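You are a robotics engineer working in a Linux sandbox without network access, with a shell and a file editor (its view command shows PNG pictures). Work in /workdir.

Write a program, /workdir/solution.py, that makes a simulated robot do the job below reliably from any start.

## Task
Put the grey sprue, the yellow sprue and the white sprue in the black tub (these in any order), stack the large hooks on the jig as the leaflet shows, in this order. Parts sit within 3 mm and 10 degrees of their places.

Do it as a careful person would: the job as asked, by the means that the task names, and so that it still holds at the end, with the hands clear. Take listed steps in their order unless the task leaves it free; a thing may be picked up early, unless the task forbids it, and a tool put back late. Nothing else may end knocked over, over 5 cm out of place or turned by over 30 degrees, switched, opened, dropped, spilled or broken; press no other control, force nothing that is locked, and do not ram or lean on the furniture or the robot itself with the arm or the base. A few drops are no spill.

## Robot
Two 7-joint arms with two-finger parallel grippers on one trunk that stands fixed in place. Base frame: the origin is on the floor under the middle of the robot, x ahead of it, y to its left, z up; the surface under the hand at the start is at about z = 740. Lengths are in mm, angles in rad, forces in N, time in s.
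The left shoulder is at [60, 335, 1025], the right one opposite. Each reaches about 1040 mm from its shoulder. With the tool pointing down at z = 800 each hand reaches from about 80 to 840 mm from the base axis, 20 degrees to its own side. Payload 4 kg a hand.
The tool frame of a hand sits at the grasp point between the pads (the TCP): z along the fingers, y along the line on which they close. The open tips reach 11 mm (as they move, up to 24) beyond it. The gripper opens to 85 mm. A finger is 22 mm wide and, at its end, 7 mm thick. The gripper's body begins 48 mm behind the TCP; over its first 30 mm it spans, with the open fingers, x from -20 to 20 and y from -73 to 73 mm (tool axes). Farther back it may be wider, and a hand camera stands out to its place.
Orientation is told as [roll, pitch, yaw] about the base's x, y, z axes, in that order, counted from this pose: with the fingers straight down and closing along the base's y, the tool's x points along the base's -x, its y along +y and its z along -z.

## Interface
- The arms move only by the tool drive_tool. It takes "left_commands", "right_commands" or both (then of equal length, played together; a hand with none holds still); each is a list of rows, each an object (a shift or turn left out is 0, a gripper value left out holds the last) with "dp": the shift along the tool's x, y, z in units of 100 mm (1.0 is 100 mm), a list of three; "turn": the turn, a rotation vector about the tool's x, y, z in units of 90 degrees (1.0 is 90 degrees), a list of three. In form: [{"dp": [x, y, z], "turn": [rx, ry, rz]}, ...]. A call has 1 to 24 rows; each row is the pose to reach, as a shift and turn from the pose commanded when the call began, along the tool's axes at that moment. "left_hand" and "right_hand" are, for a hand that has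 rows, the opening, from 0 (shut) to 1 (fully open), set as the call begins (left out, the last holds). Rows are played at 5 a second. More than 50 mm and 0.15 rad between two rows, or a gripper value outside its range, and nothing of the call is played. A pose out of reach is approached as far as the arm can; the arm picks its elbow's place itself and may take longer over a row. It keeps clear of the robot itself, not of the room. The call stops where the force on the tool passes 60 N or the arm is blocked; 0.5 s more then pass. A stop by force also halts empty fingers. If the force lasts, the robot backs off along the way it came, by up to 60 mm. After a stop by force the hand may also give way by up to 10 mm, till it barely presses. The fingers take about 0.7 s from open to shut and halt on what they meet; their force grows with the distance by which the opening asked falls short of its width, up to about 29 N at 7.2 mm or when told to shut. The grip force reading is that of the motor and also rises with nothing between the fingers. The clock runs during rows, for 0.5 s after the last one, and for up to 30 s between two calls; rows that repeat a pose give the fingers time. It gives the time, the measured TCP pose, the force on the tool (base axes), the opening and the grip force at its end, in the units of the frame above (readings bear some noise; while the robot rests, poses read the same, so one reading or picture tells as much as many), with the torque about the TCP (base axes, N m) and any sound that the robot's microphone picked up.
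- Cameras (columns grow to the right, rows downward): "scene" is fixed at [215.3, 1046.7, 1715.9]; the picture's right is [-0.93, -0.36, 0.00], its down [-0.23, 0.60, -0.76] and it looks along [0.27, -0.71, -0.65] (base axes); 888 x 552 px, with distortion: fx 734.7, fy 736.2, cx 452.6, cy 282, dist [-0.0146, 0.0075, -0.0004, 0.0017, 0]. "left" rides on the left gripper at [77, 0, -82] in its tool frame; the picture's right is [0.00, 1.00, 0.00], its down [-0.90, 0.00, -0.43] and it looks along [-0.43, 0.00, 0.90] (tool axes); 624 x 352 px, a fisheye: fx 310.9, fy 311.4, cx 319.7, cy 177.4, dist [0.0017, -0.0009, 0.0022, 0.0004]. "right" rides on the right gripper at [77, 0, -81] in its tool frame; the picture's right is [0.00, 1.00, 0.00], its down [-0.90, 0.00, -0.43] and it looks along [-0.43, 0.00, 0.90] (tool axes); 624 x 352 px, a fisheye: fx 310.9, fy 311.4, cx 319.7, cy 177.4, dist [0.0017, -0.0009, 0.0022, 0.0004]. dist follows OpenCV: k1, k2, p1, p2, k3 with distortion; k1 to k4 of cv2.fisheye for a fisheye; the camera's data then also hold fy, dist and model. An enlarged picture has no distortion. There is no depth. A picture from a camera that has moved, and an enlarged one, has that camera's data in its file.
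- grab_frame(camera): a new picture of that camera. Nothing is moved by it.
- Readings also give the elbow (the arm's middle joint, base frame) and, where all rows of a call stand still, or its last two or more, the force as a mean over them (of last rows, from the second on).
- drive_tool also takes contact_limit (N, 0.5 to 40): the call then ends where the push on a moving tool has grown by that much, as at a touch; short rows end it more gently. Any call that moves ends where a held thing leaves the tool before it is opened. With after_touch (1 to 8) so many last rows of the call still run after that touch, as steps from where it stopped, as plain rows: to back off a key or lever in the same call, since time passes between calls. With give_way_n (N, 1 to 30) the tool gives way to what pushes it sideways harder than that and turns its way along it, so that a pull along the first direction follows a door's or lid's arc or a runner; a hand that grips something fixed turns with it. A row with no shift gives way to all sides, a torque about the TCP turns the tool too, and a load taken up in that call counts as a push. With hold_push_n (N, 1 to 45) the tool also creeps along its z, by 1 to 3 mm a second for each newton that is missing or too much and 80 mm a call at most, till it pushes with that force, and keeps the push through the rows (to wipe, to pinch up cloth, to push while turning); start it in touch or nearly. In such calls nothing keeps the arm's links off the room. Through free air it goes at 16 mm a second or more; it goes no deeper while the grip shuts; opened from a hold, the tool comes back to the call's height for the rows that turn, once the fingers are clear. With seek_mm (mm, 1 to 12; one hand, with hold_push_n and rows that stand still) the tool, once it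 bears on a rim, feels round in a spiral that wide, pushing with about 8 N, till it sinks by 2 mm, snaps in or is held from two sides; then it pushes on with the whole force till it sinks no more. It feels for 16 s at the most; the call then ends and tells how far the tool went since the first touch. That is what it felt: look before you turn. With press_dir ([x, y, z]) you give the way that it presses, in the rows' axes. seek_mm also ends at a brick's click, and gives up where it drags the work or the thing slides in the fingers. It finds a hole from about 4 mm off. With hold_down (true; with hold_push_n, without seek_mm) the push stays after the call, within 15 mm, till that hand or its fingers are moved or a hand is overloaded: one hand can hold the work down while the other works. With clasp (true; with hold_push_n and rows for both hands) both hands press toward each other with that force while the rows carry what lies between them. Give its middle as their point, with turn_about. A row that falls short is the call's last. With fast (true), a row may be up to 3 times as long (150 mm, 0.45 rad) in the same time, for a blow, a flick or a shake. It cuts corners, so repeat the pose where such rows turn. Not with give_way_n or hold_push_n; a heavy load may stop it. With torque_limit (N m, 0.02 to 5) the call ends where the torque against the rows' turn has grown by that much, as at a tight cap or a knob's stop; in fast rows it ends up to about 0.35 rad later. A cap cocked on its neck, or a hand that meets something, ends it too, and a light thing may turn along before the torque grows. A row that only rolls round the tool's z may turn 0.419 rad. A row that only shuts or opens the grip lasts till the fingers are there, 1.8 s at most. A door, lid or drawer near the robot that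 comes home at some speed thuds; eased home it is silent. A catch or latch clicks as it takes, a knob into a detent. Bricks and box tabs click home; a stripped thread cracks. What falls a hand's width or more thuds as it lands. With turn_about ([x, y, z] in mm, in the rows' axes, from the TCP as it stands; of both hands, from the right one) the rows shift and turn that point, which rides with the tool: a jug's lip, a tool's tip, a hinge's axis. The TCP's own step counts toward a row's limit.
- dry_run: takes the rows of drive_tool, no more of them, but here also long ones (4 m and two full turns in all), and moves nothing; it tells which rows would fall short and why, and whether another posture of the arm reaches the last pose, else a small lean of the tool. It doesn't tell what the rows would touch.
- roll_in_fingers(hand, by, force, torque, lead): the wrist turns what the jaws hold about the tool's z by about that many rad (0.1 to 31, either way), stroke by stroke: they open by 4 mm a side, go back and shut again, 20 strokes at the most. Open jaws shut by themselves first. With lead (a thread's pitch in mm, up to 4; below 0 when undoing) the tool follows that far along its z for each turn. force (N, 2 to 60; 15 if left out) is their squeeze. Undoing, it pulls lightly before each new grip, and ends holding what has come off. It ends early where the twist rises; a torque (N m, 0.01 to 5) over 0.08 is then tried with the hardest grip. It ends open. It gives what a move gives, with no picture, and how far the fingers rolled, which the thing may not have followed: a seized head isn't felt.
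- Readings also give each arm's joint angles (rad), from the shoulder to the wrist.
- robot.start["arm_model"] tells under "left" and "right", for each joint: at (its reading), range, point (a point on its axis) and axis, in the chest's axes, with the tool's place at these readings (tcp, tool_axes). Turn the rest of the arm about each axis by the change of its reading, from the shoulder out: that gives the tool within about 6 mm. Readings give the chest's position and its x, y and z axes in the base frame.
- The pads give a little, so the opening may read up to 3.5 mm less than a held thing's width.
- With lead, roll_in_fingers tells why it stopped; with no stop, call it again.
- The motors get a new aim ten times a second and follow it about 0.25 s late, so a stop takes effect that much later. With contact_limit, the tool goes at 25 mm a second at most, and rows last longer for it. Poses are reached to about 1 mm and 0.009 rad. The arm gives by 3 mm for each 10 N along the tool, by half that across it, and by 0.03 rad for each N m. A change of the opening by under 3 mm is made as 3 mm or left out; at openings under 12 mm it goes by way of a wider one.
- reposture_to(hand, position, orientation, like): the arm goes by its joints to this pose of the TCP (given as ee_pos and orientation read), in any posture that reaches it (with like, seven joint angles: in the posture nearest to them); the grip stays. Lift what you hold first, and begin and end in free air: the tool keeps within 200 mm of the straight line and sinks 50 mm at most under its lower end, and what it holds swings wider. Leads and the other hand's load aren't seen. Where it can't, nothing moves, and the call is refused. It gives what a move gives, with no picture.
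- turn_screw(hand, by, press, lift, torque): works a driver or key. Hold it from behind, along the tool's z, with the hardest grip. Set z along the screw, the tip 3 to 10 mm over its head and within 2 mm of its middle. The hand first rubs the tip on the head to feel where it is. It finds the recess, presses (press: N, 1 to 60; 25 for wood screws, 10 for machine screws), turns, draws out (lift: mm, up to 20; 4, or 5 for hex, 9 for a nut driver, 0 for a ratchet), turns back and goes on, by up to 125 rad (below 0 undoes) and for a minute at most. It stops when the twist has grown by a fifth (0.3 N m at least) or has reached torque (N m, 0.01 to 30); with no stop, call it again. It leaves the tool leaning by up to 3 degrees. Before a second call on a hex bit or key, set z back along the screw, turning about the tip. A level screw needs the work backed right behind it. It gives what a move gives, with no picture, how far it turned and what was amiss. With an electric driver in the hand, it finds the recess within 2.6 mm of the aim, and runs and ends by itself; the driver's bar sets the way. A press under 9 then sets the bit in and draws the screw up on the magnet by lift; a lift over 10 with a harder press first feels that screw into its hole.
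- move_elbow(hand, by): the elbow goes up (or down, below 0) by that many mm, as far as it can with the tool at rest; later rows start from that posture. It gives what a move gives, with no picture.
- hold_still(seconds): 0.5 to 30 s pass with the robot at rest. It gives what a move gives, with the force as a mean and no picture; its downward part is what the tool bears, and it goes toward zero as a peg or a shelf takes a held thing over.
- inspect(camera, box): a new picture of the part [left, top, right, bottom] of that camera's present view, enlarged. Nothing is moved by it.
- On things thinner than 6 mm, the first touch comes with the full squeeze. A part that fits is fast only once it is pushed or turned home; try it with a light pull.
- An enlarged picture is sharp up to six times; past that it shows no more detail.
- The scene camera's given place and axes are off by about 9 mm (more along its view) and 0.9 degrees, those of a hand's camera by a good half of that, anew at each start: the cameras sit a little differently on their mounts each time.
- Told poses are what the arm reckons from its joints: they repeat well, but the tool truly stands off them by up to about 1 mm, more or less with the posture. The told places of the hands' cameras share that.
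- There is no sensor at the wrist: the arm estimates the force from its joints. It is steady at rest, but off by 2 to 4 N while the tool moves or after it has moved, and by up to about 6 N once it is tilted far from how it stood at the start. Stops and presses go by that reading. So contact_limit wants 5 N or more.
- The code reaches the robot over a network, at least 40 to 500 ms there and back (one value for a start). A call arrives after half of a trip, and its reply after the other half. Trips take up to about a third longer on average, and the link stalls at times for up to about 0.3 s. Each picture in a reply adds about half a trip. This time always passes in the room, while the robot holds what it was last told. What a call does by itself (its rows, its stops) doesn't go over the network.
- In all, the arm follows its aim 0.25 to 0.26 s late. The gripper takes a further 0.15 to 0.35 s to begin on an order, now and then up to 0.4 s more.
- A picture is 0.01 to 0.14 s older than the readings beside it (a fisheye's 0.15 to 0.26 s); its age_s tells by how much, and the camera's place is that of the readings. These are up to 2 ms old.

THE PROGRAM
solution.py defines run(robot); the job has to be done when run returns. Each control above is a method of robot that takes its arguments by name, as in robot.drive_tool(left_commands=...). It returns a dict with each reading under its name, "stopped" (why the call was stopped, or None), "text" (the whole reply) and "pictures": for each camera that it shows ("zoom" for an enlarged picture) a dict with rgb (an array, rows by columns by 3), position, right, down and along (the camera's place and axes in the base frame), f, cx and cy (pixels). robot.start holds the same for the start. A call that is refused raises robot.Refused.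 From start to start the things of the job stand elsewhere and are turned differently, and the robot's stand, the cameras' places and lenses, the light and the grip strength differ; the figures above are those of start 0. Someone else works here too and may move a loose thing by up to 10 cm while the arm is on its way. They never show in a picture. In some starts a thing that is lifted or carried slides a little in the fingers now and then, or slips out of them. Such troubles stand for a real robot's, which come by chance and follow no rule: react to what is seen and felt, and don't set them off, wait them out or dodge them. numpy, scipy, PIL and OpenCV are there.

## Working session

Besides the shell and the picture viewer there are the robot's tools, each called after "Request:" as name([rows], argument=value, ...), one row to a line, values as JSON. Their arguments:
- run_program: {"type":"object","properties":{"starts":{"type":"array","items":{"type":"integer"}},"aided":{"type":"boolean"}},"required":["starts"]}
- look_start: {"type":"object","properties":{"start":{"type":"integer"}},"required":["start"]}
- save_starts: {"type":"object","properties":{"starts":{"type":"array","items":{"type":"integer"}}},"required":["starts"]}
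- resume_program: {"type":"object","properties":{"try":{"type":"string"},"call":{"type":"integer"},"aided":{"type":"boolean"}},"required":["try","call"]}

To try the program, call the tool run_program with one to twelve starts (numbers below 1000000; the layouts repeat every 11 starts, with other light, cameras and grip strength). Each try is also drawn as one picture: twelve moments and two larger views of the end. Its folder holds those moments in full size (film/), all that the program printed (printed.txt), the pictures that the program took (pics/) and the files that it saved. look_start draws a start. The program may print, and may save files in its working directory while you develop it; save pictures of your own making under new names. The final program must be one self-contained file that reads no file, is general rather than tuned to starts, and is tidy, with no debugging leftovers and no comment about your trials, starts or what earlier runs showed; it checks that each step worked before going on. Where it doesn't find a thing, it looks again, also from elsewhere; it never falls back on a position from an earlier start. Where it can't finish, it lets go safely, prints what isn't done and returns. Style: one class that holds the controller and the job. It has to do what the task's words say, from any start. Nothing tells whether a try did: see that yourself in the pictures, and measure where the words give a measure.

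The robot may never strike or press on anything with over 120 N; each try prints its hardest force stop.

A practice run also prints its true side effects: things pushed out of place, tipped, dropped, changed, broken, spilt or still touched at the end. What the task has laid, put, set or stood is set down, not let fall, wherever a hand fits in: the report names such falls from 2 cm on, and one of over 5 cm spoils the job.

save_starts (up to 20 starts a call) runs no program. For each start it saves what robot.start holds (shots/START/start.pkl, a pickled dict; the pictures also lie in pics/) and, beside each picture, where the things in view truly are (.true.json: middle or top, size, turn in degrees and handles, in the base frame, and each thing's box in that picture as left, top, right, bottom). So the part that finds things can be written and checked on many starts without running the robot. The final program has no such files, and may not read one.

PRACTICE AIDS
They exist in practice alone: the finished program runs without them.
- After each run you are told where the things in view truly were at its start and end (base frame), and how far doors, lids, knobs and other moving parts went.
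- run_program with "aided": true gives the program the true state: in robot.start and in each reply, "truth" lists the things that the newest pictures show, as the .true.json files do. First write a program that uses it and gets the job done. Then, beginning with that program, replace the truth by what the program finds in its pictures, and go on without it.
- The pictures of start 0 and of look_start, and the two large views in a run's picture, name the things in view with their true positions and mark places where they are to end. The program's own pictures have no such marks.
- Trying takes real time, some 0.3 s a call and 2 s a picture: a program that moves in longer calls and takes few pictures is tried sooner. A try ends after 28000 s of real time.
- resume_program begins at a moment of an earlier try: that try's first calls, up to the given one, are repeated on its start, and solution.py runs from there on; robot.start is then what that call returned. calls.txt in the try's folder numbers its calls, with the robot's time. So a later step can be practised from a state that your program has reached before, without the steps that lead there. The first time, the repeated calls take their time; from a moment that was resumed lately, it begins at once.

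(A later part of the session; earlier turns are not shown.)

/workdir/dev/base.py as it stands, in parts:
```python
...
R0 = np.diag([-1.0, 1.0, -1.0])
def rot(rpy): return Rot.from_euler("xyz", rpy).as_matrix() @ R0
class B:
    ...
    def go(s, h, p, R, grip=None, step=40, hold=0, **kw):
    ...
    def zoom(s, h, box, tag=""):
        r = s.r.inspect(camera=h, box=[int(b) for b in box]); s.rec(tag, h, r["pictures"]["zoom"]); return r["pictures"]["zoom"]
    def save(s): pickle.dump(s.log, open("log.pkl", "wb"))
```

Request:
run_program(starts=[4])

```text
start 4: the program ran to its end; ended at 6 s after 22 calls; force stops 0; side effects: none; picture: runs/003_start4/film.png
truly, at the start (base frame, mm): grey sprue middle [546.0, 138.0, 751.0], turned -29.0 degrees; black tub top [837.0, -50.0, 744.0], turned -124.0 degrees; yellow sprue middle [493.0, 30.0, 751.0], turned -126.0 degrees; white sprue middle [706.0, 370.0, 751.0], turned -158.0 degrees; counting jig middle [651.0, 105.0, 762.0], turned 104.0 degrees; large hook middle [487.0, 456.0, 753.0], turned -121.0 degrees; large hook middle [454.0, 377.0, 753.0], turned 177.0 degrees; large hook middle [426.0, 309.0, 753.0], turned 86.0 degrees; large hook middle [522.0, 273.0, 753.0], turned -107.0 degrees; large hook middle [534.0, 365.0, 753.0], turned 73.0 degrees; large hook middle [515.0, -59.0, 753.0], turned -14.0 degrees; large hook middle [513.0, -141.0, 753.0], turned -7.0 degrees; large hook middle [512.0, -226.0, 753.0], turned -23.0 degrees; large hook middle [589.0, -73.0, 753.0], turned 157.0 degrees; large hook middle [597.0, -143.0, 753.0], turned 6.0 degrees; cooling board middle [499.0, 372.0, 746.0], turned -107.0 degrees
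truly, at the end (base frame, mm): grey sprue middle [546.0, 138.0, 751.0], turned -29.0 degrees; black tub top [837.0, -50.0, 744.0], turned -124.0 degrees; yellow sprue middle [493.0, 30.0, 751.0], turned -126.0 degrees; white sprue middle [706.0, 370.0, 751.0], turned -158.0 degrees; counting jig middle [651.0, 105.0, 762.0], turned 104.0 degrees; large hook middle [487.0, 456.0, 753.0], turned -121.0 degrees; large hook middle [454.0, 377.0, 753.0], turned 177.0 degrees; large hook middle [426.0, 309.0, 753.0], turned 86.0 degrees; large hook middle [522.0, 273.0, 753.0], turned -107.0 degrees; large hook middle [534.0, 365.0, 753.0], turned 73.0 degrees; large hook middle [515.0, -59.0, 753.0], turned -14.0 degrees; large hook middle [513.0, -141.0, 753.0], turned -7.0 degrees; large hook middle [512.0, -226.0, 753.0], turned -23.0 degrees; large hook middle [589.0, -73.0, 753.0], turned 157.0 degrees; large hook middle [597.0, -143.0, 753.0], turned 6.0 degrees; cooling board middle [499.0, 372.0, 746.0], turned -107.0 degrees
ort: row 1 (row 1: joint 7 at its end (1 is at the shoulder); short by 78.0 mm and 0.0 rad; no clear posture reaches the last pose from here; it does with the tool turned by [0.0, -0.524, 0.0] rad about the base axes)', 'left hand would fall short': 'row 1 (row 1: joint 7 at its end (1 is at the shoulder); short by 78.0 mm and 0.0 rad; no clear posture reaches the last pose from here; it does with the tool turned by [0.0, -0.524, 0.0] rad about the base axes)', 'pictures': {}}
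0.23761606216430664 [600, -200, 765] {'stopped': None, 'text': 'left hand would fall short: row 1 (row 1: the arm would meet the other arm; short by 49.0 mm and 0.0 rad; no clear posture reaches the last pose from here; it does with the tool turned by [-0.524, 0.0, 0.0] rad about the base axes)', 'left hand would fall short': 'row 1 (row 1: the arm would meet the other arm; short by 49.0 mm and 0.0 rad; no clear posture reaches the last pose from here; it does with the tool turned by [-0.524, 0.0, 0.0] rad about the base axes)', 'pictures': {}}
1 {'stopped': None, 'text': 'left hand would fall short: row 1 (row 1: joint 6, 7 at its end (1 is at the shoulder); short by 2.0 mm and 0.175 rad; another posture of the arm reaches the last pose)', 'left hand would fall short': 'row 1 (row 1: joint 6, 7 at its end (1 is at the shoulder); short by 2.0 mm and 0.175 rad; another posture of the arm reaches the last pose)', 'pictures': {}}
2 {'stopped': None, 'text': 'left hand would fall short: row 1 (row 1: joint 6, 7 at its end (1 is at the shoulder); short by 2.0 mm and 1.169 rad; another posture of the arm reaches the last pose)', 'left hand would fall short': 'row 1 (row 1: joint 6, 7 at its end (1 is at the shoulder); short by 2.0 mm and 1.169 rad; another posture of the arm reaches the last pose)', 'pictures': {}}
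3 {'stopped': None, 'text': 'left hand would fall short: row 1 (row 1: joint 6, 7 at its end (1 is at the shoulder); short by 1.0 mm and 2.182 rad; another posture of the arm reaches the last pose)', 'left hand would fall short': 'row 1 (row 1: joint 6, 7 at its end (1 is at the shoulder); short by 1.0 mm and 2.182 rad; another posture of the arm reaches the last pose)', 'pictures': {}}
-1 {'stopped': None, 'text': 'every row is in reach', 'every row is in reach': '', 'pictures': {}}
-2 {'stopped': None, 'text': 'every row is in reach', 'every row is in reach': '', 'pictures': {}}
-3 {'stopped': None, 'text': 'every row is in reach', 'every row is in reach': '', 'pictures': {}}
```

```bash
cd /workdir; ls runs/003_start4 runs/003_start4/pics; cut -c1-1500 runs/003_start4/printed.txt | head -50
```

```text
runs/003_start4:
calls.txt
film
film.png
log.pkl
pics
printed.txt
solution.py

runs/003_start4/pics:
000_left.json
000_left.png
000_right.json
000_right.png
000_scene.json
000_scene.png
004_left.json
004_left.png
005_zoom.json
005_zoom.png
006_zoom.json
006_zoom.png
007_zoom.json
007_zoom.png
008_zoom.json
008_zoom.png
009_zoom.json
009_zoom.png
010_zoom.json
010_zoom.png
go left [600 300 950] err [-0.1 -0.4 -0.7] [0.    0.001 0.   ] None 1.5 [-0.433, 0.85, -1.042, 1.271, 0.716, 1.407, 2.583] 85.0 [0.2, 1.0, 1.3]
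0.7545580863952637 dict_keys(['stopped', 'text', 'time_s', 'left_ee_pos', 'left_orientation', 'left_ft_force', 'left_wrist_torque', 'left_width', 'left_grasp_force', 'left_joint angles', 'left_elbow', 'right_ee_pos', 'right_orientation', 'right_ft_force', 'right_wrist_torque', 'right_width', 'right_grasp_force', 'right_joint angles', 'right_elbow', "left joints allow a turn about the tool's z of", 'chest position', 'chest axes', 'pictures']) time_s: 1.5
left_ee_pos: [599.9, 299.6, 949.3]
left_orientation: [0.0, 0.001, 0.0]
left_ft_force: [0.2, 1.0, 1.3]
left_wrist_torque: [-0.32, 0.02, 0.07]
left_width: 85.0
left_grasp_force: 0.1
left_joint angles: [-0.433, 0.85, -1.042, 1.271, 0.716, 1.407, 2.583]
left_elbow: [340.0, 468.9, 1307.1]
right_ee_pos: [443.9, -119.1, 1055.0]
right_orientation: [-0.002, -0.004, 0.002]
right_ft_force: [0.1, 0.2, 1.1]
right_wrist_torque: [-0.12, 0.04, -0.01]
right_width: 85.0
right_grasp_force: 0.1
right_joint angles: [0.093, 0.372, -0.6, 1.438, 0.213, 1.395, 2.445]
right_elbow: [209.9, -323.0, 1418.0]
left joints allow a turn about the tool's z of: [0.698, -6.283]
chest position: [0.0, -0.0, 1024.9]
chest axes: [[1.0, -0.0001, 0.0], [0.0001, 1.0, 0.0], [0.0, 0.0, 1.0]] []
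go left [600 300 950] err [-0.1 -0.2  0.8] [0. 0. 0.] None 2.4 [-0.435, 0.846, -1.044, 1.272, 0.716, 1.405, 2.583] 85.0 [0.7, 1.3, 1.4]
go left [600 300 950] err [0.4 0.6 0. ] [0. 0. 0.] None 3.2 [-0.435, 0.848, -1.044, 1.271, 0.717, 1.405, 2.585] 85.0 [1.1, 1.2, 1.6]
0.8112831115722656 dict_keys(['stopped', 'text', 'taken', 'pictures']) taken
0.7777614593505859 [0, 0, 624, 352] {'position': array([ 523.3,  301.1, 1031.8]), 'right': array([ 9.e-04,  1.e+00, -3.e-04]), 'down': array([ 9.027e-01, -7.000e-04,  4.302e-01]), 'along': array([ 4.302e-01, -6.000e-04, -9.027e-01]), 'f': 145.5, 'cx': 311.8, 'cy': 311.8, 'age_s': 0.197, 'rgb': (624, 624, 3)}
0.7079627513885498 [156, 88, 468, 264] {'position': array([ 523.3,  301.1, 1031.8]), 'right': array([ 9.e-04,  1.e+00, -2.e-04]), 'down': array([ 9.027e-01, -8.000e-04,  4.303e-01]), 'along': array([ 4.303e-01, -6.000e-04, -9.027e-01]), 'f': 550.9, 'cx': 330.2, 'cy': 314.8, 'age_s': 0.208, 'rgb': (624, 624, 3)}
0.5933797359466553 [260, 140, 364, 199] {'position': array([ 523.3,  301.1, 1031.9]), 'right': array([ 9.e-04,  1.e+00, -2.e-04]), 'down': array([ 9.027e-01, -8.000e-04,  4.304e-01]), 'along': array([ 4.304e-01, -5.000e-04, -9.027e-01]), 'f': 1837.7, 'cx': 358.6, 'cy': 359.5, 'age_s': 0.219, 'rgb': (624, 624, 3)}
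0.6810462474822998 [0, 0, 208, 118] {'position': array([ 523.3,  301.1, 1031.9]), 'right': array([ 9.e-04,  1.e+00, -2.e-04]), 'down': array([ 9.026e-01, -8.000e-04,  4.304e-01]), 'along': array([ 4.304e-01, -6.000e-04, -9.026e-01]), 'f': 321.2, 'cx': 688.7, 'cy': 688.7, 'age_s': 0.197, 'rgb': (624, 624, 3)}
0.623650312423706 [200, 200, 420, 352] {'position': array([ 523.3,  301.1, 1031.9]), 'right': array([ 9.e-04,  1.e+00, -2.e-04]), 'down': array([ 9.026e-01, -8.000e-04,  4.304e-01]), 'along': array([ 4.304e-01, -6.000e-04, -9.026e-01]), 'f': 748.5, 'cx': 342.2, 'cy': 35.2, 'age_s': 0.207, 'rgb': (624, 624, 3)}
0.6722455024719238 [250, 50, 350, 300] {'position': array([ 523.3,  301.1, 1031.9]), 'right': array([ 9.e-04,  1.e+00, -2.e-04]), 'down': array([ 9.026e-01, -8.000e-04,  4.304e-01]), 'along': array([ 4.304e-01, -6.000e-04, -9.026e-01]), 'f': 722.1, 'cx': 361.7, 'cy': 318.6, 'age_s': 0.195, 'rgb': (624, 624, 3)}
0.1315751075744629 [750, 335, 765] {'stopped': None, 'text': 'every row is in reach', 'every row is in reach': '', 'pictures': {}}
0.1064448356628418 [780, 335, 765] {'stopped': None, 'text': 'every row is in reach', 'every row is in reach': '', 'pictures': {}}
0.11093330383300781 [790, 335, 765] {'stopped': None, 'text': 'every row is in reach', 'every row is in reach': '', 'pictures': {}}
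0.45772457122802734 [800, 335, 765] {'stopped': None, 'text': 'left hand would fall short: row 1 (row 1: joint 7 at its end (1 is at the shoulder); short by 12.0 mm and 0.0 rad; no clear posture reaches the last pose from here; it does with the tool turned by [0.0, -0.262, 0.0] rad about the base axes)', 'left hand would fall short': 'row 1 (row 1: joint 7 at its end (1 is at the shoulder); short by 12.0 mm and 0.0 rad; no clear posture reaches the last pose from here; it does with the tool turned by [0.0, -0.262, 0.0] rad about the base axes)', 'pictures': {}}
0.19023394584655762 [850, 335, 765] {'stopped': None, 'text': 'left hand would fall short: row 1 (row 1: joint 7 at its end (1 is at the shoulder); short by 78.0 mm and 0.0 rad; no clear posture reaches the last pose from here; it does with the tool turned by [0.0, -0.524, 0.0] rad about the base axes)', 'left hand would fall short': 'row 1 (row 1: joint 7 at its end (1 is at the shoulder); short by 78.0 mm and 0.0 rad; no clear posture reaches the last pose from here; it does with the tool turned by [0.0, -0.524, 0.0] rad about the base axes)', 'pictures': {}}
0.23761606216430664 [600, -200, 765] {'stopped': None, 'text': 'left hand would fall short: row 1 (row 1: the arm would meet the other arm; short by 49.0 mm and 0.0 rad; no clear posture reaches the last pose from here; it does with the tool turned by [-0.524, 0.0, 0.0] rad about the base axes)', 'left hand would fall short': 'row 1 (row 1: the arm would meet the other arm; short by 49.0 mm and 0.0 rad; no clear posture reaches the last pose from here; it does with the tool turned by [-0.524, 0.0, 0.0] rad about the base axes)', 'pictures': {}}
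1 {'stopped': None, 'text': 'left hand would fall short: row 1 (row 1: joint 6, 7 at its end (1 is at the shoulder); short by 2.0 mm and 0.175 rad; another posture of the arm reaches the last pose)', 'left hand would fall short': 'row 1 (row 1: joint 6, 7 at its end (1 is at the shoulder); short by 2.0 mm and 0.175 rad; another posture of the arm reaches the last pose)', 'pictures': {}}
2 {'stopped': None, 'text': 'left hand would fall short: row 1 (row 1: joint 6, 7 at its end (1 is at the shoulder); short by 2.0 mm and 1.169 rad; another posture of the arm reaches the last pose)', 'left hand would fall short': 'row 1 (row 1: joint 6, 7 at its end (1 is at the shoulder); short by 2.0 mm and 1.169 rad; another posture of the arm reaches the last pose)', 'pictures': {}}
3 {'stopped': None, 'text': 'left hand would fall short: row 1 (row 1: joint 6, 7 at its end (1 is at the shoulder); short by 1.0 mm and 2.182 rad; another posture of the arm reaches the last pose)', 'left hand would fall short': 'row 1 (row 1: joint 6, 7 at its end (1 is at the shoulder); short by 1.0 mm and 2.182 rad; another posture of the arm reaches the last pose)', 'pictures': {}}
-1 {'stopped': None, 'text': 'every row is in reach', 'every row is in reach': '', 'pictures': {}}
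-2 {'stopped': None, 'text': 'every row is in reach', 'every row is in reach': '', 'pictures': {}}
-3 {'stopped': None, 'text': 'every row is in reach', 'every row is in reach': '', 'pictures': {}}
```

```bash
cd /workdir; cat > dev/mont.py <<'EOF'
import cv2, sys, numpy as np
def mont(ims, cols, out, cell=None, labels=None):
    ims=[cv2.imread(i) if isinstance(i,str) else i for i in ims]
    if cell: ims=[cv2.resize(i,None,fx=cell/max(i.shape[:2]),fy=cell/max(i.shape[:2]),interpolation=cv2.INTER_AREA) for i in ims]
    H=max(i.shape[0] for i in ims); W=max(i.shape[1] for i in ims)
    rows=(len(ims)+cols-1)//cols
    o=np.zeros((rows*H,cols*W,3),np.uint8)
    for k,i in enumerate(ims):
        y,x=k//cols*H,k%cols*W
        o[y:y+i.shape[0],x:x+i.shape[1]]=i
        if labels: cv2.putText(o,str(labels[k]),(x+4,y+16),0,0.5,(0,255,255),1)
    cv2.imwrite(out,o)
if __name__=="__main__":
    mont(sys.argv[4:], int(sys.argv[2]), sys.argv[1], int(sys.argv[3]) or None, [f.split('/')[-1] for f in sys.argv[4:]])
EOF
python3 dev/mont.py /tmp/a.png 3 500 runs/003_start4/pics/00[4-9]*.png
```

```text
(no output)
```

View /tmp/a.png

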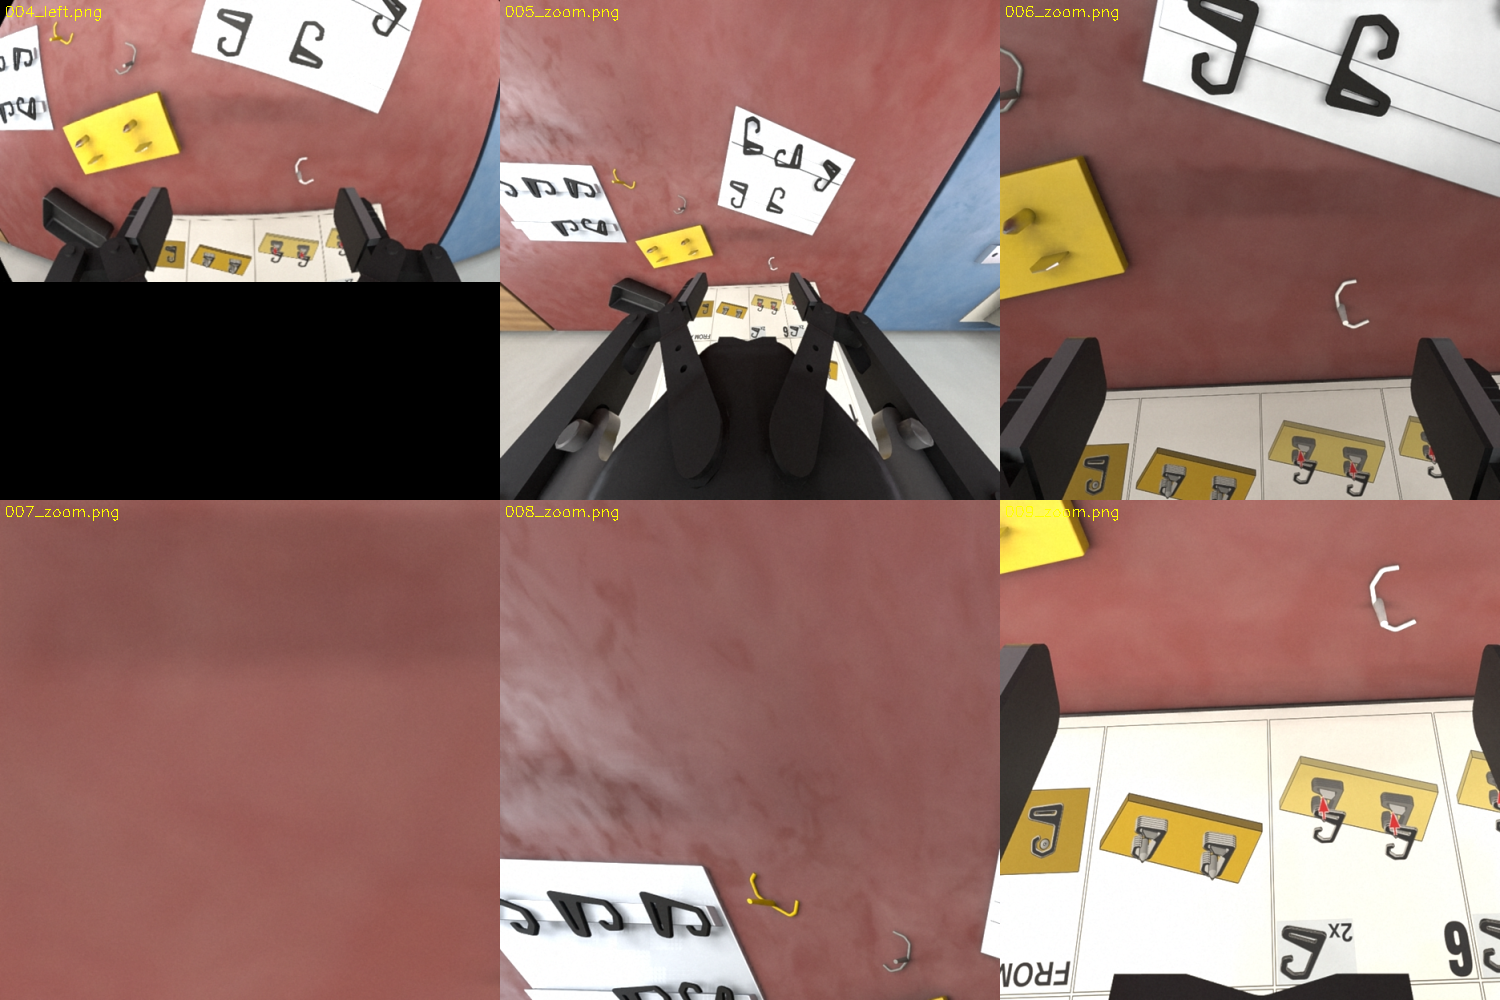

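```bash
cd /workdir; cat >> dev/base.py <<'EOF'
CAM_P = np.array([77.0, 0, -82]); CAM_A = np.array([-0.43, 0, 0.903]); 
def Rz(a): return Rot.from_rotvec([0,0,a]).as_matrix()
def Ry(a): return Rot.from_rotvec([0,a,0]).as_matrix()
def lookpose(target, dist, yaw, pitch):
    R = Rz(np.radians(yaw)) @ Ry(np.radians(pitch)) @ R0
    return np.array(target) - R @ (CAM_P + CAM_A*dist), R
def fish(pic, X):
    c = np.array([pic["right"], pic["down"], pic["along"]]) @ (np.array(X)-pic["position"])
    r = np.hypot(c[0], c[1]); th = np.arctan2(r, c[2])
    return np.array([pic["cx"]+pic["f"]*th*c[0]/r, pic["cy"]+pic["fy"]*th*c[1]/r])
def cbox(h, cx=320, cy=177): return [cx-h, cy-h*0.9, cx+h, cy+h*0.9]
EOF
cat > dev/e2.py <<'EOF'
def run(robot):
    b = B(robot); h="left"
    b.go("right", [400,-400,1000], rot([0,0,0]))
    b.go(h, [520,340,950], rot([0,0,0]))
    for i in range(4): b.go(h, [520,340,950], rot([0,0,0]), hold=2*(i%2))
    for i in range(4):
        r=robot.drive_tool(left_commands=[{"dp":[0,0,0]}]); print("zero", r["left_ee_pos"], r["left_orientation"])
    for i in range(6):
        r=robot.drive_tool(left_commands=[{"dp":[0.002,0,0]}]); print("0.2", r["left_ee_pos"], r["left_orientation"])
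    r=robot.hold_still(seconds=2); print("still", r["left_ee_pos"], r["left_orientation"]); b.st.update(r)
    for yaw,pitch,d in ((0,25,260),(0,0,250),(0,45,240),(60,25,240),(120,10,240),(180,25,260),(240,5,250)):
        p,R = lookpose([505,345,755], d, yaw, pitch); b.go(h,p,R, hold=1)
        b.zoom(h, cbox(150), "board")
    for yaw,pitch,d,t in ((180,25,150,[534,365,755]),(180,-10,170,[534,365,755]),(90,25,150,[534,365,755]),(90,-10,170,[534,365,755]),(0,25,150,[522,273,755]),(0,25,150,[454,377,755])):
        p,R = lookpose(t, d, yaw, pitch); b.go(h,p,R, hold=1)
        b.zoom(h, cbox(80), "hook")
    b.go(h, [560,200,900], rot([0,0,0]))
    for yaw,pitch,d in ((14,25,220),(14,-15,220),(60,10,220),(104,25,220),(104,-15,220),(150,0,220),(194,-5,220)):
        p,R = lookpose([651,105,760], d, yaw, pitch); b.go(h,p,R, hold=1)
        b.zoom(h, cbox(140), "jig")
        f = dict(robot.start["pictures"][h]); f.update({k:b.log[-1]["pic"][k] for k in ("position","right","down","along")})
        u = fish(f, [651-11,105+44,765]); b.zoom(h, cbox(52,*u), "station")
    b.go(h, [560,200,900], rot([0,0,np.pi]))
    b.go(h, [560,200,900], rot([0,0,np.pi/2]))
    for yaw,pitch,d,t in ((90,25,160,[546,138,748]),(0,-10,180,[546,138,748])):
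        p,R = lookpose(t, d, yaw, pitch); b.go(h,p,R, hold=1)
        b.zoom(h, cbox(70), "sprue")
    b.save()
EOF
cat dev/base.py dev/e2.py > solution.py
```

```text
(no output)
```

Request:
run_program(starts=[4], aided=true)

```text
start 4: the program ran to its end; ended at 87 s after 71 calls; force stops 0; side effects: none; picture: runs/004_start4/film.png
truly, at the start (base frame, mm): grey sprue middle [546.0, 138.0, 751.0], turned -29.0 degrees; black tub top [837.0, -50.0, 744.0], turned -124.0 degrees; yellow sprue middle [493.0, 30.0, 751.0], turned -126.0 degrees; white sprue middle [706.0, 370.0, 751.0], turned -158.0 degrees; counting jig middle [651.0, 105.0, 762.0], turned 104.0 degrees; large hook middle [487.0, 456.0, 753.0], turned -121.0 degrees; large hook middle [454.0, 377.0, 753.0], turned 177.0 degrees; large hook middle [426.0, 309.0, 753.0], turned 86.0 degrees; large hook middle [522.0, 273.0, 753.0], turned -107.0 degrees; large hook middle [534.0, 365.0, 753.0], turned 73.0 degrees; large hook middle [515.0, -59.0, 753.0], turned -14.0 degrees; large hook middle [513.0, -141.0, 753.0], turned -7.0 degrees; large hook middle [512.0, -226.0, 753.0], turned -23.0 degrees; large hook middle [589.0, -73.0, 753.0], turned 157.0 degrees; large hook middle [597.0, -143.0, 753.0], turned 6.0 degrees; cooling board middle [499.0, 372.0, 746.0], turned -107.0 degrees
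truly, at the end (base frame, mm): grey sprue middle [546.0, 138.0, 751.0], turned -29.0 degrees; yellow sprue middle [493.0, 30.0, 751.0], turned -126.0 degrees; white sprue middle [706.0, 370.0, 751.0], turned -158.0 degrees; counting jig middle [651.0, 105.0, 762.0], turned 104.0 degrees; large hook middle [487.0, 456.0, 753.0], turned -121.0 degrees; large hook middle [454.0, 377.0, 753.0], turned 177.0 degrees; large hook middle [426.0, 309.0, 753.0], turned 86.0 degrees; large hook middle [522.0, 273.0, 753.0], turned -107.0 degrees; large hook middle [534.0, 365.0, 753.0], turned 73.0 degrees; large hook middle [515.0, -59.0, 753.0], turned -14.0 degrees; large hook middle [513.0, -141.0, 753.0], turned -7.0 degrees; large hook middle [512.0, -226.0, 753.0], turned -23.0 degrees; large hook middle [589.0, -73.0, 753.0], turned 157.0 degrees; large hook middle [597.0, -143.0, 753.0], turned 6.0 degrees; cooling board middle [499.0, 372.0, 746.0], turned -107.0 degrees; cooling board middle [551.0, -150.0, 746.0], turned -91.0 degrees
 [ 0.    0.68 -0.56] [-0.0037 -0.0063  0.0012] None 46.4 [-0.756, 0.916, -0.6, 1.592, 0.061, 0.876, 1.854] 85.0 [-0.6, -1.0, 3.1]
go left [534.  356.4 826.1] err [ 0.   -0.42  0.4 ] [0.0035 0.0049 0.0041] None 48.5 [-0.072, 0.674, -0.199, 1.707, 0.41, 0.836, 1.194] 85.0 [0.2, -0.1, 0.3]
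go left [555.9 273.  798.2] err [-0.02 -0.6   0.24] [-0.0045 -0.0003 -0.0049] None 52.1 [-0.192, 1.141, -0.696, 1.068, 0.497, 1.543, 2.719] 85.0 [-0.1, 0.3, 0.1]
go left [487.9 377.  798.2] err [-0.12  0.8   0.54] [-0.      0.0037  0.006 ] None 54.0 [-0.443, 1.019, -0.695, 1.393, 0.536, 1.396, 2.791] 85.0 [0.8, 0.6, 1.6]
go left [560 200 900] err [-1.1  0.1 -1.5] [0. 0. 0.] None 56.8 [-0.178, 0.757, -0.775, 1.463, 0.555, 1.148, 2.454] 85.0 [-0.8, -1.1, 0.6]
go left [683.4 113.1 873.2] err [-27.56  17.63   7.03] [ 0.0106 -0.1014 -0.0568] None 60.1 [0.208, 1.323, -0.665, 0.164, 0.464, 1.974, 2.601] 85.0 [0.0, -0.1, 1.9]
go left [605.2  93.6 868.1] err [-0.01  0.22  0.37] [ 0.001   0.0042 -0.0008] None 62.9 [0.199, 0.78, -0.536, 1.443, 0.716, 0.93, 1.913] 85.0 [0.9, 0.4, 0.8]
go left [652.5 107.5 877.9] err [-0.16 -0.53 -0.04] [ 0.0023  0.0009 -0.0005] None 65.5 [0.084, 1.011, -0.539, 0.888, 0.286, 1.349, 1.628] 85.0 [-0.5, -0.9, 0.5]
go left [642.9 137.4 873.2] err [-0.53  0.54  0.43] [ 0.0019 -0.0061  0.0018] None 68.2 [-0.169, 0.838, -0.538, 1.381, -0.007, 0.808, 1.159] 85.0 [0.3, 1.2, 0.0]
go left [662.4  59.2 868.1] err [ 0.18 -0.81 -1.03] [-0.0014  0.0066 -0.0003] None 70.9 [0.492, 1.267, -0.138, 0.262, 0.318, 1.801, 0.826] 85.0 [1.4, -0.4, -1.0]
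go left [666.2  96.2 876.7] err [0.46 0.2  0.54] [-0.006  -0.0023  0.002 ] None 73.5 [0.314, 0.967, -0.134, 0.864, 0.11, 1.314, 0.103] 85.0 [-0.3, 0.3, 0.6]
go left [677.9 111.7 874.7] err [-0.28  1.   -0.38] [ 0.003   0.0046 -0.0041] None 76.0 [0.314, 1.065, 0.0, 0.653, -0.045, 1.503, -0.552] 85.0 [0.7, 0.3, 0.3]
go left [560 200 900] err [-1.1 -0.3 -0.1] [-0.003  -0.009   0.0016] None 78.0 [0.22, 0.614, -0.052, 1.489, 0.035, 1.03, -0.283] 85.0 [0.5, 0.8, 0.0]
go left [560 200 900] err [ 1.  -0.9 -0.1] [ 0.002   0.007  -0.0038] None 81.3 [-0.01, 0.679, -0.452, 1.449, 0.312, 1.093, 1.072] 85.0 [-0.1, -0.6, -0.2]
go left [546.  171.8 801.2] err [ 0.3  -0.14  0.34] [ 0.0003 -0.0063  0.0032] None 82.9 [-0.354, 0.892, -0.677, 1.695, 0.131, 0.628, 1.367] 85.0 [-0.2, 0.8, -0.2]
go left [531.6 138.  827.2] err [0.28 0.1  0.05] [ 0.003   0.0035 -0.0015] None 86.6 [-0.016, 0.763, -0.709, 1.749, 0.831, 0.787, 2.028] 85.0 [0.5, -0.2, 0.6]
```

```bash
cd /workdir; cut -c1-200 runs/004_start4/printed.txt | head -26; ls runs/004_start4/pics | grep zoom.png | tr '\n' ' '; python3 - <<'EOF'
import pickle,sys,cv2
sys.path.insert(0,'dev')
from mont import mont
L=pickle.load(open('runs/004_start4/log.pkl','rb'))
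for tag,out in (("hook","a"),("station","b")):
    idx=[i for i,l in enumerate(L) if l['tag']==tag][-6:]
    mont([L[i]['pic']['rgb'][:,:,::-1] for i in idx],3,f'/tmp/{out}.png',None,idx)
EOF
```

```text
go right [ 400 -400 1000] err [-0.3 -0.1 -0.1] [-0.002 -0.002  0.002] None 2.6 [-1.03, 0.284, -1.031, 1.834, 0.267, 1.169, 3.056] 85.0 [0.5, 0.2, 1.0]
go left [520 340 950] err [ 0.1  0.5 -1. ] [0.    0.001 0.   ] None 4.0 [-0.672, 0.719, -1.131, 1.58, 0.67, 1.281, 2.578] 85.0 [-0.1, 0.5, 0.5]
go left [520 340 950] err [-0.5 -0.9  0.8] [0. 0. 0.] None 4.8 [-0.67, 0.716, -1.133, 1.581, 0.67, 1.281, 2.574] 85.0 [-1.1, 1.4, 0.2]
go left [520 340 950] err [-0.2  0.7  0.7] [0. 0. 0.] None 6.0 [-0.674, 0.717, -1.133, 1.58, 0.67, 1.281, 2.578] 85.0 [-1.1, 1.0, 1.2]
go left [520 340 950] err [ 0.4 -0.1 -0.6] [0. 0. 0.] None 6.9 [-0.67, 0.719, -1.131, 1.58, 0.672, 1.279, 2.576] 85.0 [-0.9, 0.5, 1.4]
go left [520 340 950] err [ 0.4 -0.1 -0.4] [0. 0. 0.] None 8.1 [-0.67, 0.719, -1.131, 1.58, 0.672, 1.279, 2.576] 85.0 [-0.8, 0.6, 1.5]
zero [520.4, 339.8, 949.5] [0.0, 0.0, 0.0]
zero [520.4, 339.9, 949.5] [0.0, 0.0, 0.0]
zero [520.4, 339.8, 949.5] [0.0, 0.0, 0.0]
zero [520.4, 339.9, 949.5] [0.0, 0.0, 0.0]
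0.2 [520.4, 339.8, 949.5] [0.0, 0.0, 0.0]
0.2 [519.5, 340.0, 949.9] [0.0, 0.0, 0.0]
0.2 [519.7, 339.9, 949.8] [0.0, 0.0, 0.0]
0.2 [519.7, 339.9, 949.9] [0.0, 0.0, 0.0]
0.2 [519.7, 339.9, 949.9] [0.0, 0.0, 0.0]
0.2 [519.7, 339.9, 949.8] [0.0, 0.0, 0.0]
still [519.7, 339.9, 949.9] [0.0, 0.0, 0.0]
go left [538.  345.  908.2] err [-0.83 -0.5   0.03] [-0.0027  0.0017  0.0013] None 21.0 [-0.4, 1.037, -0.963, 1.072, 0.621, 1.778, 2.716] 85.0 [0.2, 0.3, 2.2]
go left [474.5 345.  898.8] err [-0.5   0.7   0.25] [ 0.005 -0.007  0.002] None 22.8 [-0.737, 0.695, -1.108, 1.82, 0.716, 1.084, 2.498] 85.0 [0.6, 1.0, 0.7]
go left [581.7 345.  868.8] err [-15.54  -0.3    4.01] [-0.0041 -0.1094 -0.0037] None 25.9 [-0.099, 1.22, -0.328, 0.565, 0.258, 2.056, 3.06] 85.0 [0.1, -0.3, 1.6]
go left [521.6 373.7 888.2] err [ 0.11  0.26 -0.07] [ 0.0041 -0.0076  0.0019] None 28.8 [-0.438, 0.754, -0.26, 1.395, -0.145, 1.307, 2.372] 85.0 [0.6, 0.0, 1.3]
go left [506.2 342.9 892.2] err [-0.1  -0.31 -0.22] [-0.0021  0.0067  0.0024] None 31.6 [-0.131, 0.461, 0.019, 1.82, -0.236, 0.817, 1.349] 85.0 [-1.2, -0.1, -0.1]
go left [472.  345.  908.2] err [0.33 0.   0.63] [-0.     -0.0017 -0.0036] None 34.5 [0.18, 0.208, 0.281, 2.276, -0.398, 0.246, 0.454] 85.0 [0.4, -0.5, -0.6]
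go left [513.9 360.5 900.9] err [-0.53  0.34 -1.06] [-0.0002  0.0001  0.0004] None 37.4 [0.527, 0.567, 0.82, 1.777, -0.422, 0.939, -0.6] 85.0 [-1.2, -1.3, -0.7]
go left [500.1 365.  798.2] err [ 0.42 -0.5   0.74] [-0.0018 -0.0037  0.0007] None 40.4 [-0.267, 0.576, -0.199, 2.295, -0.332, -0.166, 0.461] 85.0 [0.3, -2.1, 0.0]
go left [542.6 365.  826.1] err [-0.38 -0.1  -0.4 ] [ 0.0069  0.0035 -0.0028] None 42.8 [0.01, 0.77, 0.127, 1.48, -0.075, 1.075, 0.133] 85.0 [1.1, -1.2, 0.8]
022_zoom.png 025_zoom.png 027_zoom.png 030_zoom.png 032_zoom.png 035_zoom.png 037_zoom.png 040_zoom.png 042_zoom.png 045_zoom.png 047_zoom.png 050_zoom.png 052_zoom.png 056_zoom.png 057_zoom.png 059_zoom.png 060_zoom.png 063_zoom.png 064_zoom.png 066_zoom.png 067_zoom.png 070_zoom.png 071_zoom.png 073_zoom.png 074_zoom.png 077_zoom.png 078_zoom.png 083_zoom.png 086_zoom.png 
```

View /tmp/a.png

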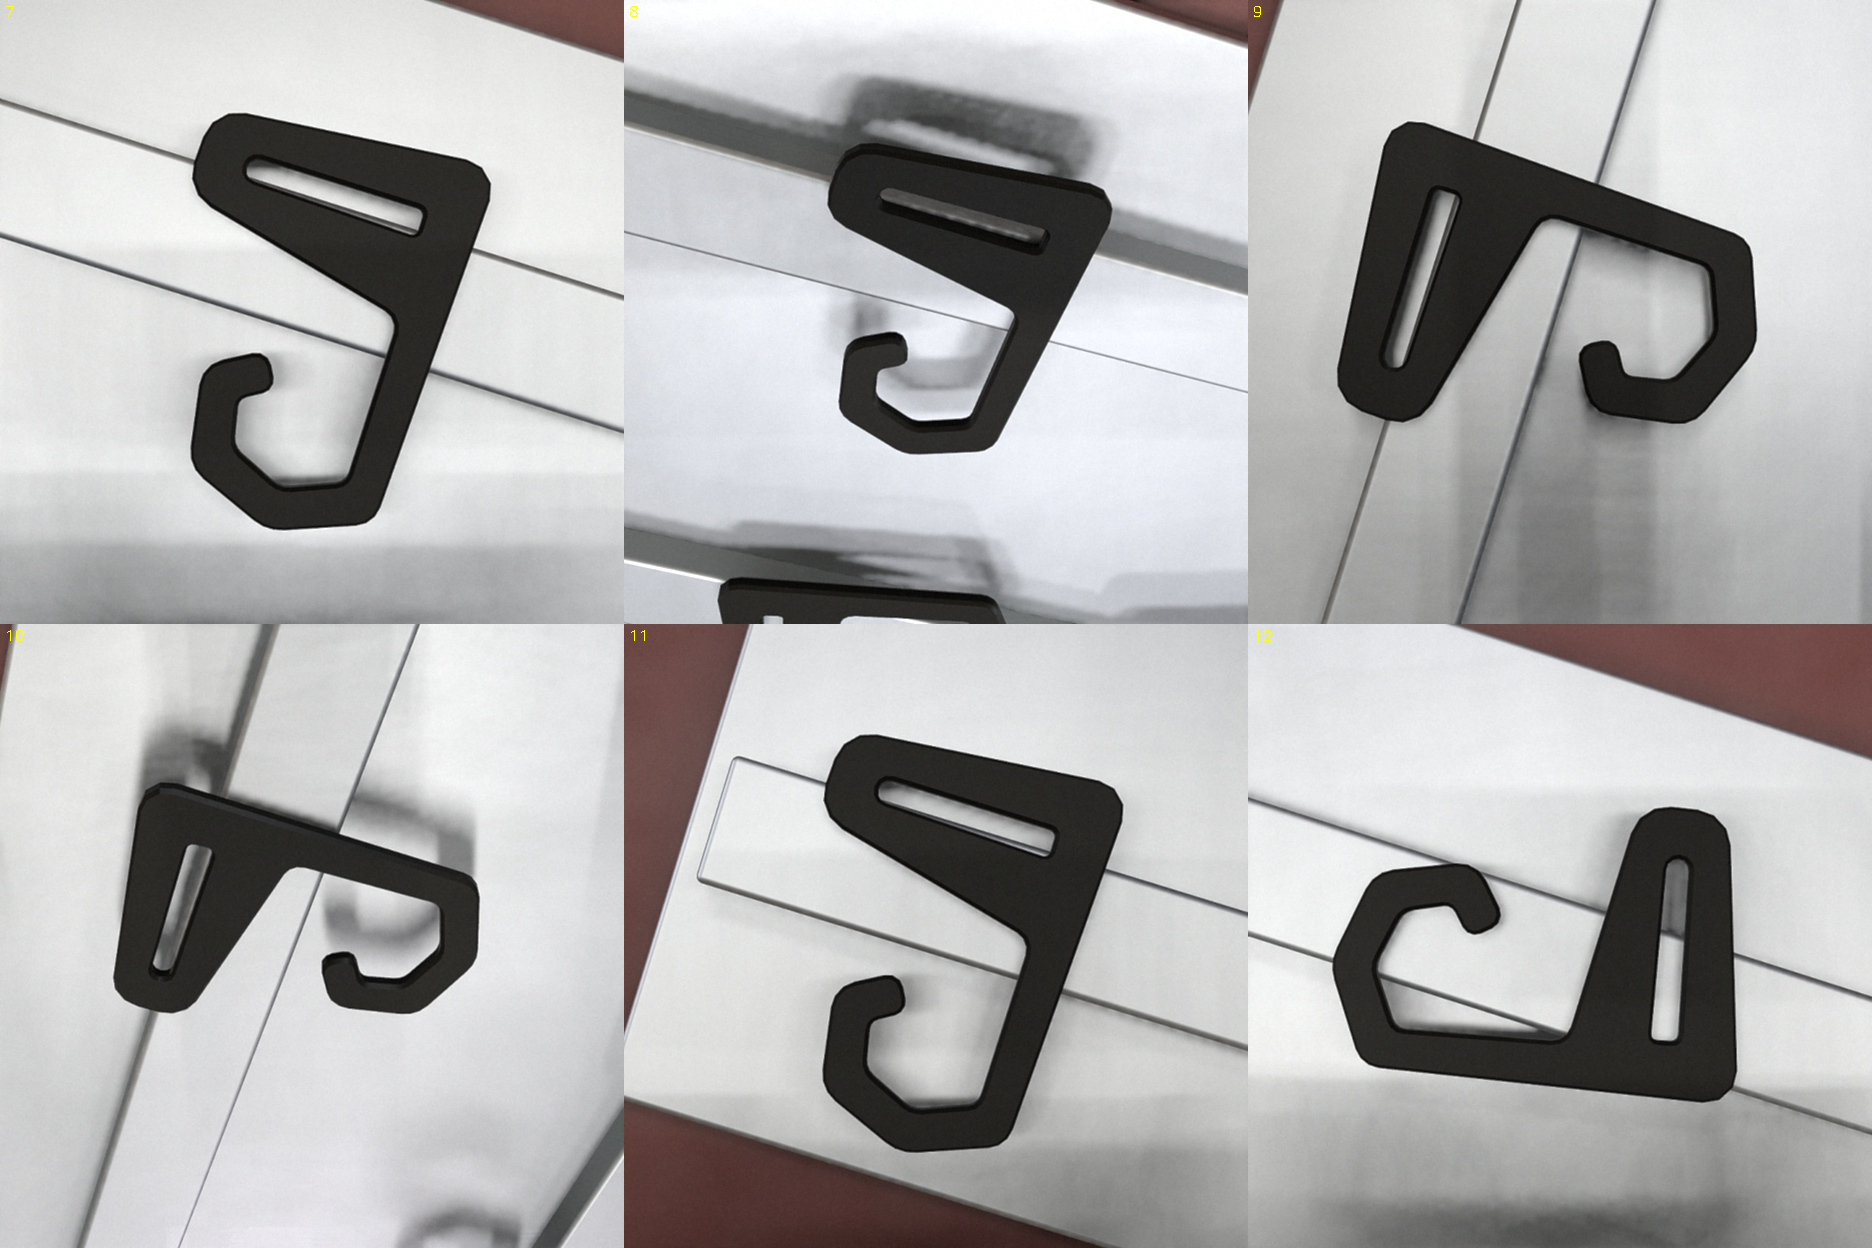

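View /tmp/b.png

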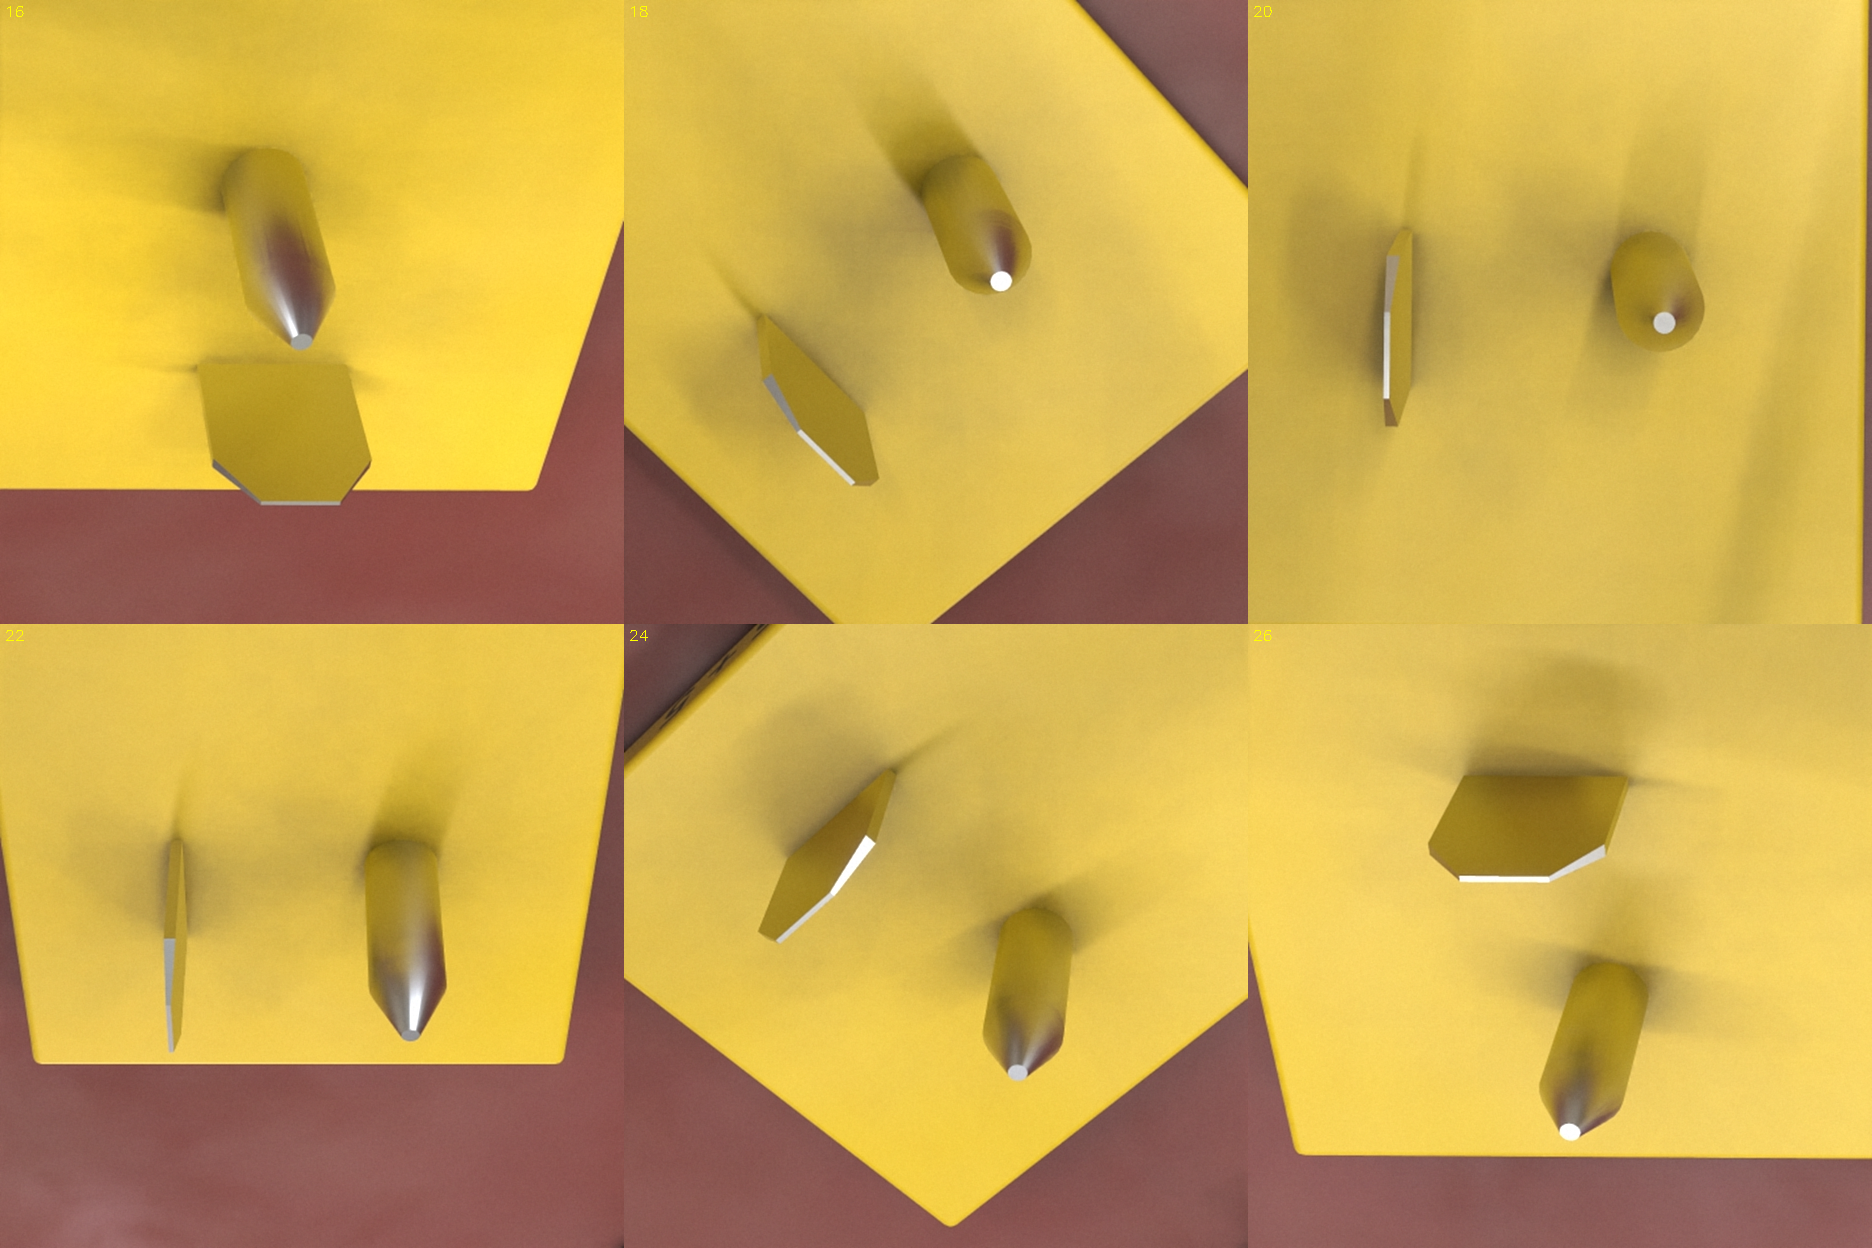

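```bash
cd /workdir; cat > dev/m1.py <<'EOF'
import pickle,cv2,numpy as np
L=pickle.load(open('runs/004_start4/log.pkl','rb'))
p=L[7]['pic']
g=cv2.cvtColor(p['rgb'],cv2.COLOR_RGB2GRAY)
g=cv2.resize(g,None,fx=4,fy=4,interpolation=cv2.INTER_CUBIC)
m=(g<110).astype(np.uint8)
m=cv2.morphologyEx(m,cv2.MORPH_OPEN,cv2.getStructuringElement(cv2.MORPH_ELLIPSE,(25,25)))
cs,h=cv2.findContours(m,cv2.RETR_CCOMP,cv2.CHAIN_APPROX_NONE)
A=np.array([p['right'],p['down'],p['along']])
def back(uv,z):
    d=np.c_[(uv[:,0]-p['cx'])/p['f'],(uv[:,1]-p['cy'])/p['f'],np.ones(len(uv))]@A
    return p['position']+d*((z-p['position'][2])/d[:,2])[:,None]
out=[]
for c,hh in zip(cs,h[0]):
    a=cv2.contourArea(c)
    if a>400000 or (hh[3]>=0 and a>10000):
        q=cv2.approxPolyDP(c,3,True)[:,0]/4-0.375
        W=back(q,754)[:,:2]-[534,365]
        t=np.radians(73); W=W@np.array([[np.cos(t),-np.sin(t)],[np.sin(t),np.cos(t)]])
        print(a,len(W),W.min(0),W.max(0)); print(np.round(W,2).tolist()); out.append(W)
pickle.dump(out,open('/tmp/outline0.pkl','wb'))
EOF
python3 dev/m1.py; python3 - <<'EOF'
import pickle,sys,cv2
sys.path.insert(0,'/workdir/dev')
from mont import mont
L=pickle.load(open('/workdir/runs/004_start4/log.pkl','rb'))
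idx=[0,2,4,6,13,15,19,21,23,25,27,28]
mont([L[i]['pic']['rgb'][:,:,::-1] for i in idx],4,f'/tmp/a.png',400,idx)
EOF
```

```text
961660.5 64 [-17.5131863  -24.97245824] [20.83039132 28.40493558]
[[18.3, -21.52], [19.95, -19.69], [20.51, -17.64], [20.61, -14.96], [20.83, -14.25], [20.54, -13.63], [20.22, -12.03], [18.91, -10.32], [16.89, -9.28], [-8.6, -3.1], [-9.78, -2.48], [-10.43, -1.59], [-10.62, -0.73], [-10.61, 1.9], [-10.32, 2.6], [-10.57, 3.07], [-10.43, 18.21], [-10.16, 19.12], [-9.58, 19.77], [-8.97, 19.58], [-5.22, 21.01], [-1.14, 22.13], [3.21, 20.29], [4.25, 19.69], [4.76, 19.13], [5.12, 18.29], [5.88, 13.92], [5.66, 13.41], [5.27, 13.02], [3.41, 11.9], [2.72, 11.25], [2.42, 10.23], [2.68, 9.26], [3.48, 7.9], [4.26, 7.22], [5.28, 7.03], [6.21, 7.31], [9.69, 9.3], [10.76, 10.24], [11.47, 11.69], [11.53, 13.38], [10.23, 21.29], [9.58, 22.93], [8.71, 23.99], [7.33, 24.83], [-0.27, 27.95], [-1.91, 28.4], [-3.3, 28.39], [-4.91, 27.96], [-12.3, 25.18], [-14.39, 24.12], [-15.33, 22.85], [-15.66, 21.48], [-16.41, 4.0], [-16.72, 2.68], [-16.51, 2.13], [-17.16, -13.12], [-17.39, -14.01], [-17.22, -14.47], [-17.51, -20.69], [-16.95, -22.96], [-15.22, -24.57], [-12.99, -24.97], [15.96, -22.31]]
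60078.0 18 [ -9.77961093 -16.99500237] [ 13.80318481 -13.52890461]
[[13.8, -15.39], [12.39, -16.0], [9.83, -16.62], [9.47, -16.9], [8.27, -17.0], [-8.61, -16.99], [-9.21, -16.9], [-9.63, -16.56], [-9.78, -16.06], [-9.7, -14.33], [-9.34, -14.19], [-9.25, -13.68], [-8.86, -13.53], [0.08, -13.91], [0.25, -14.26], [0.62, -14.35], [13.21, -14.46], [13.68, -14.79]]
```

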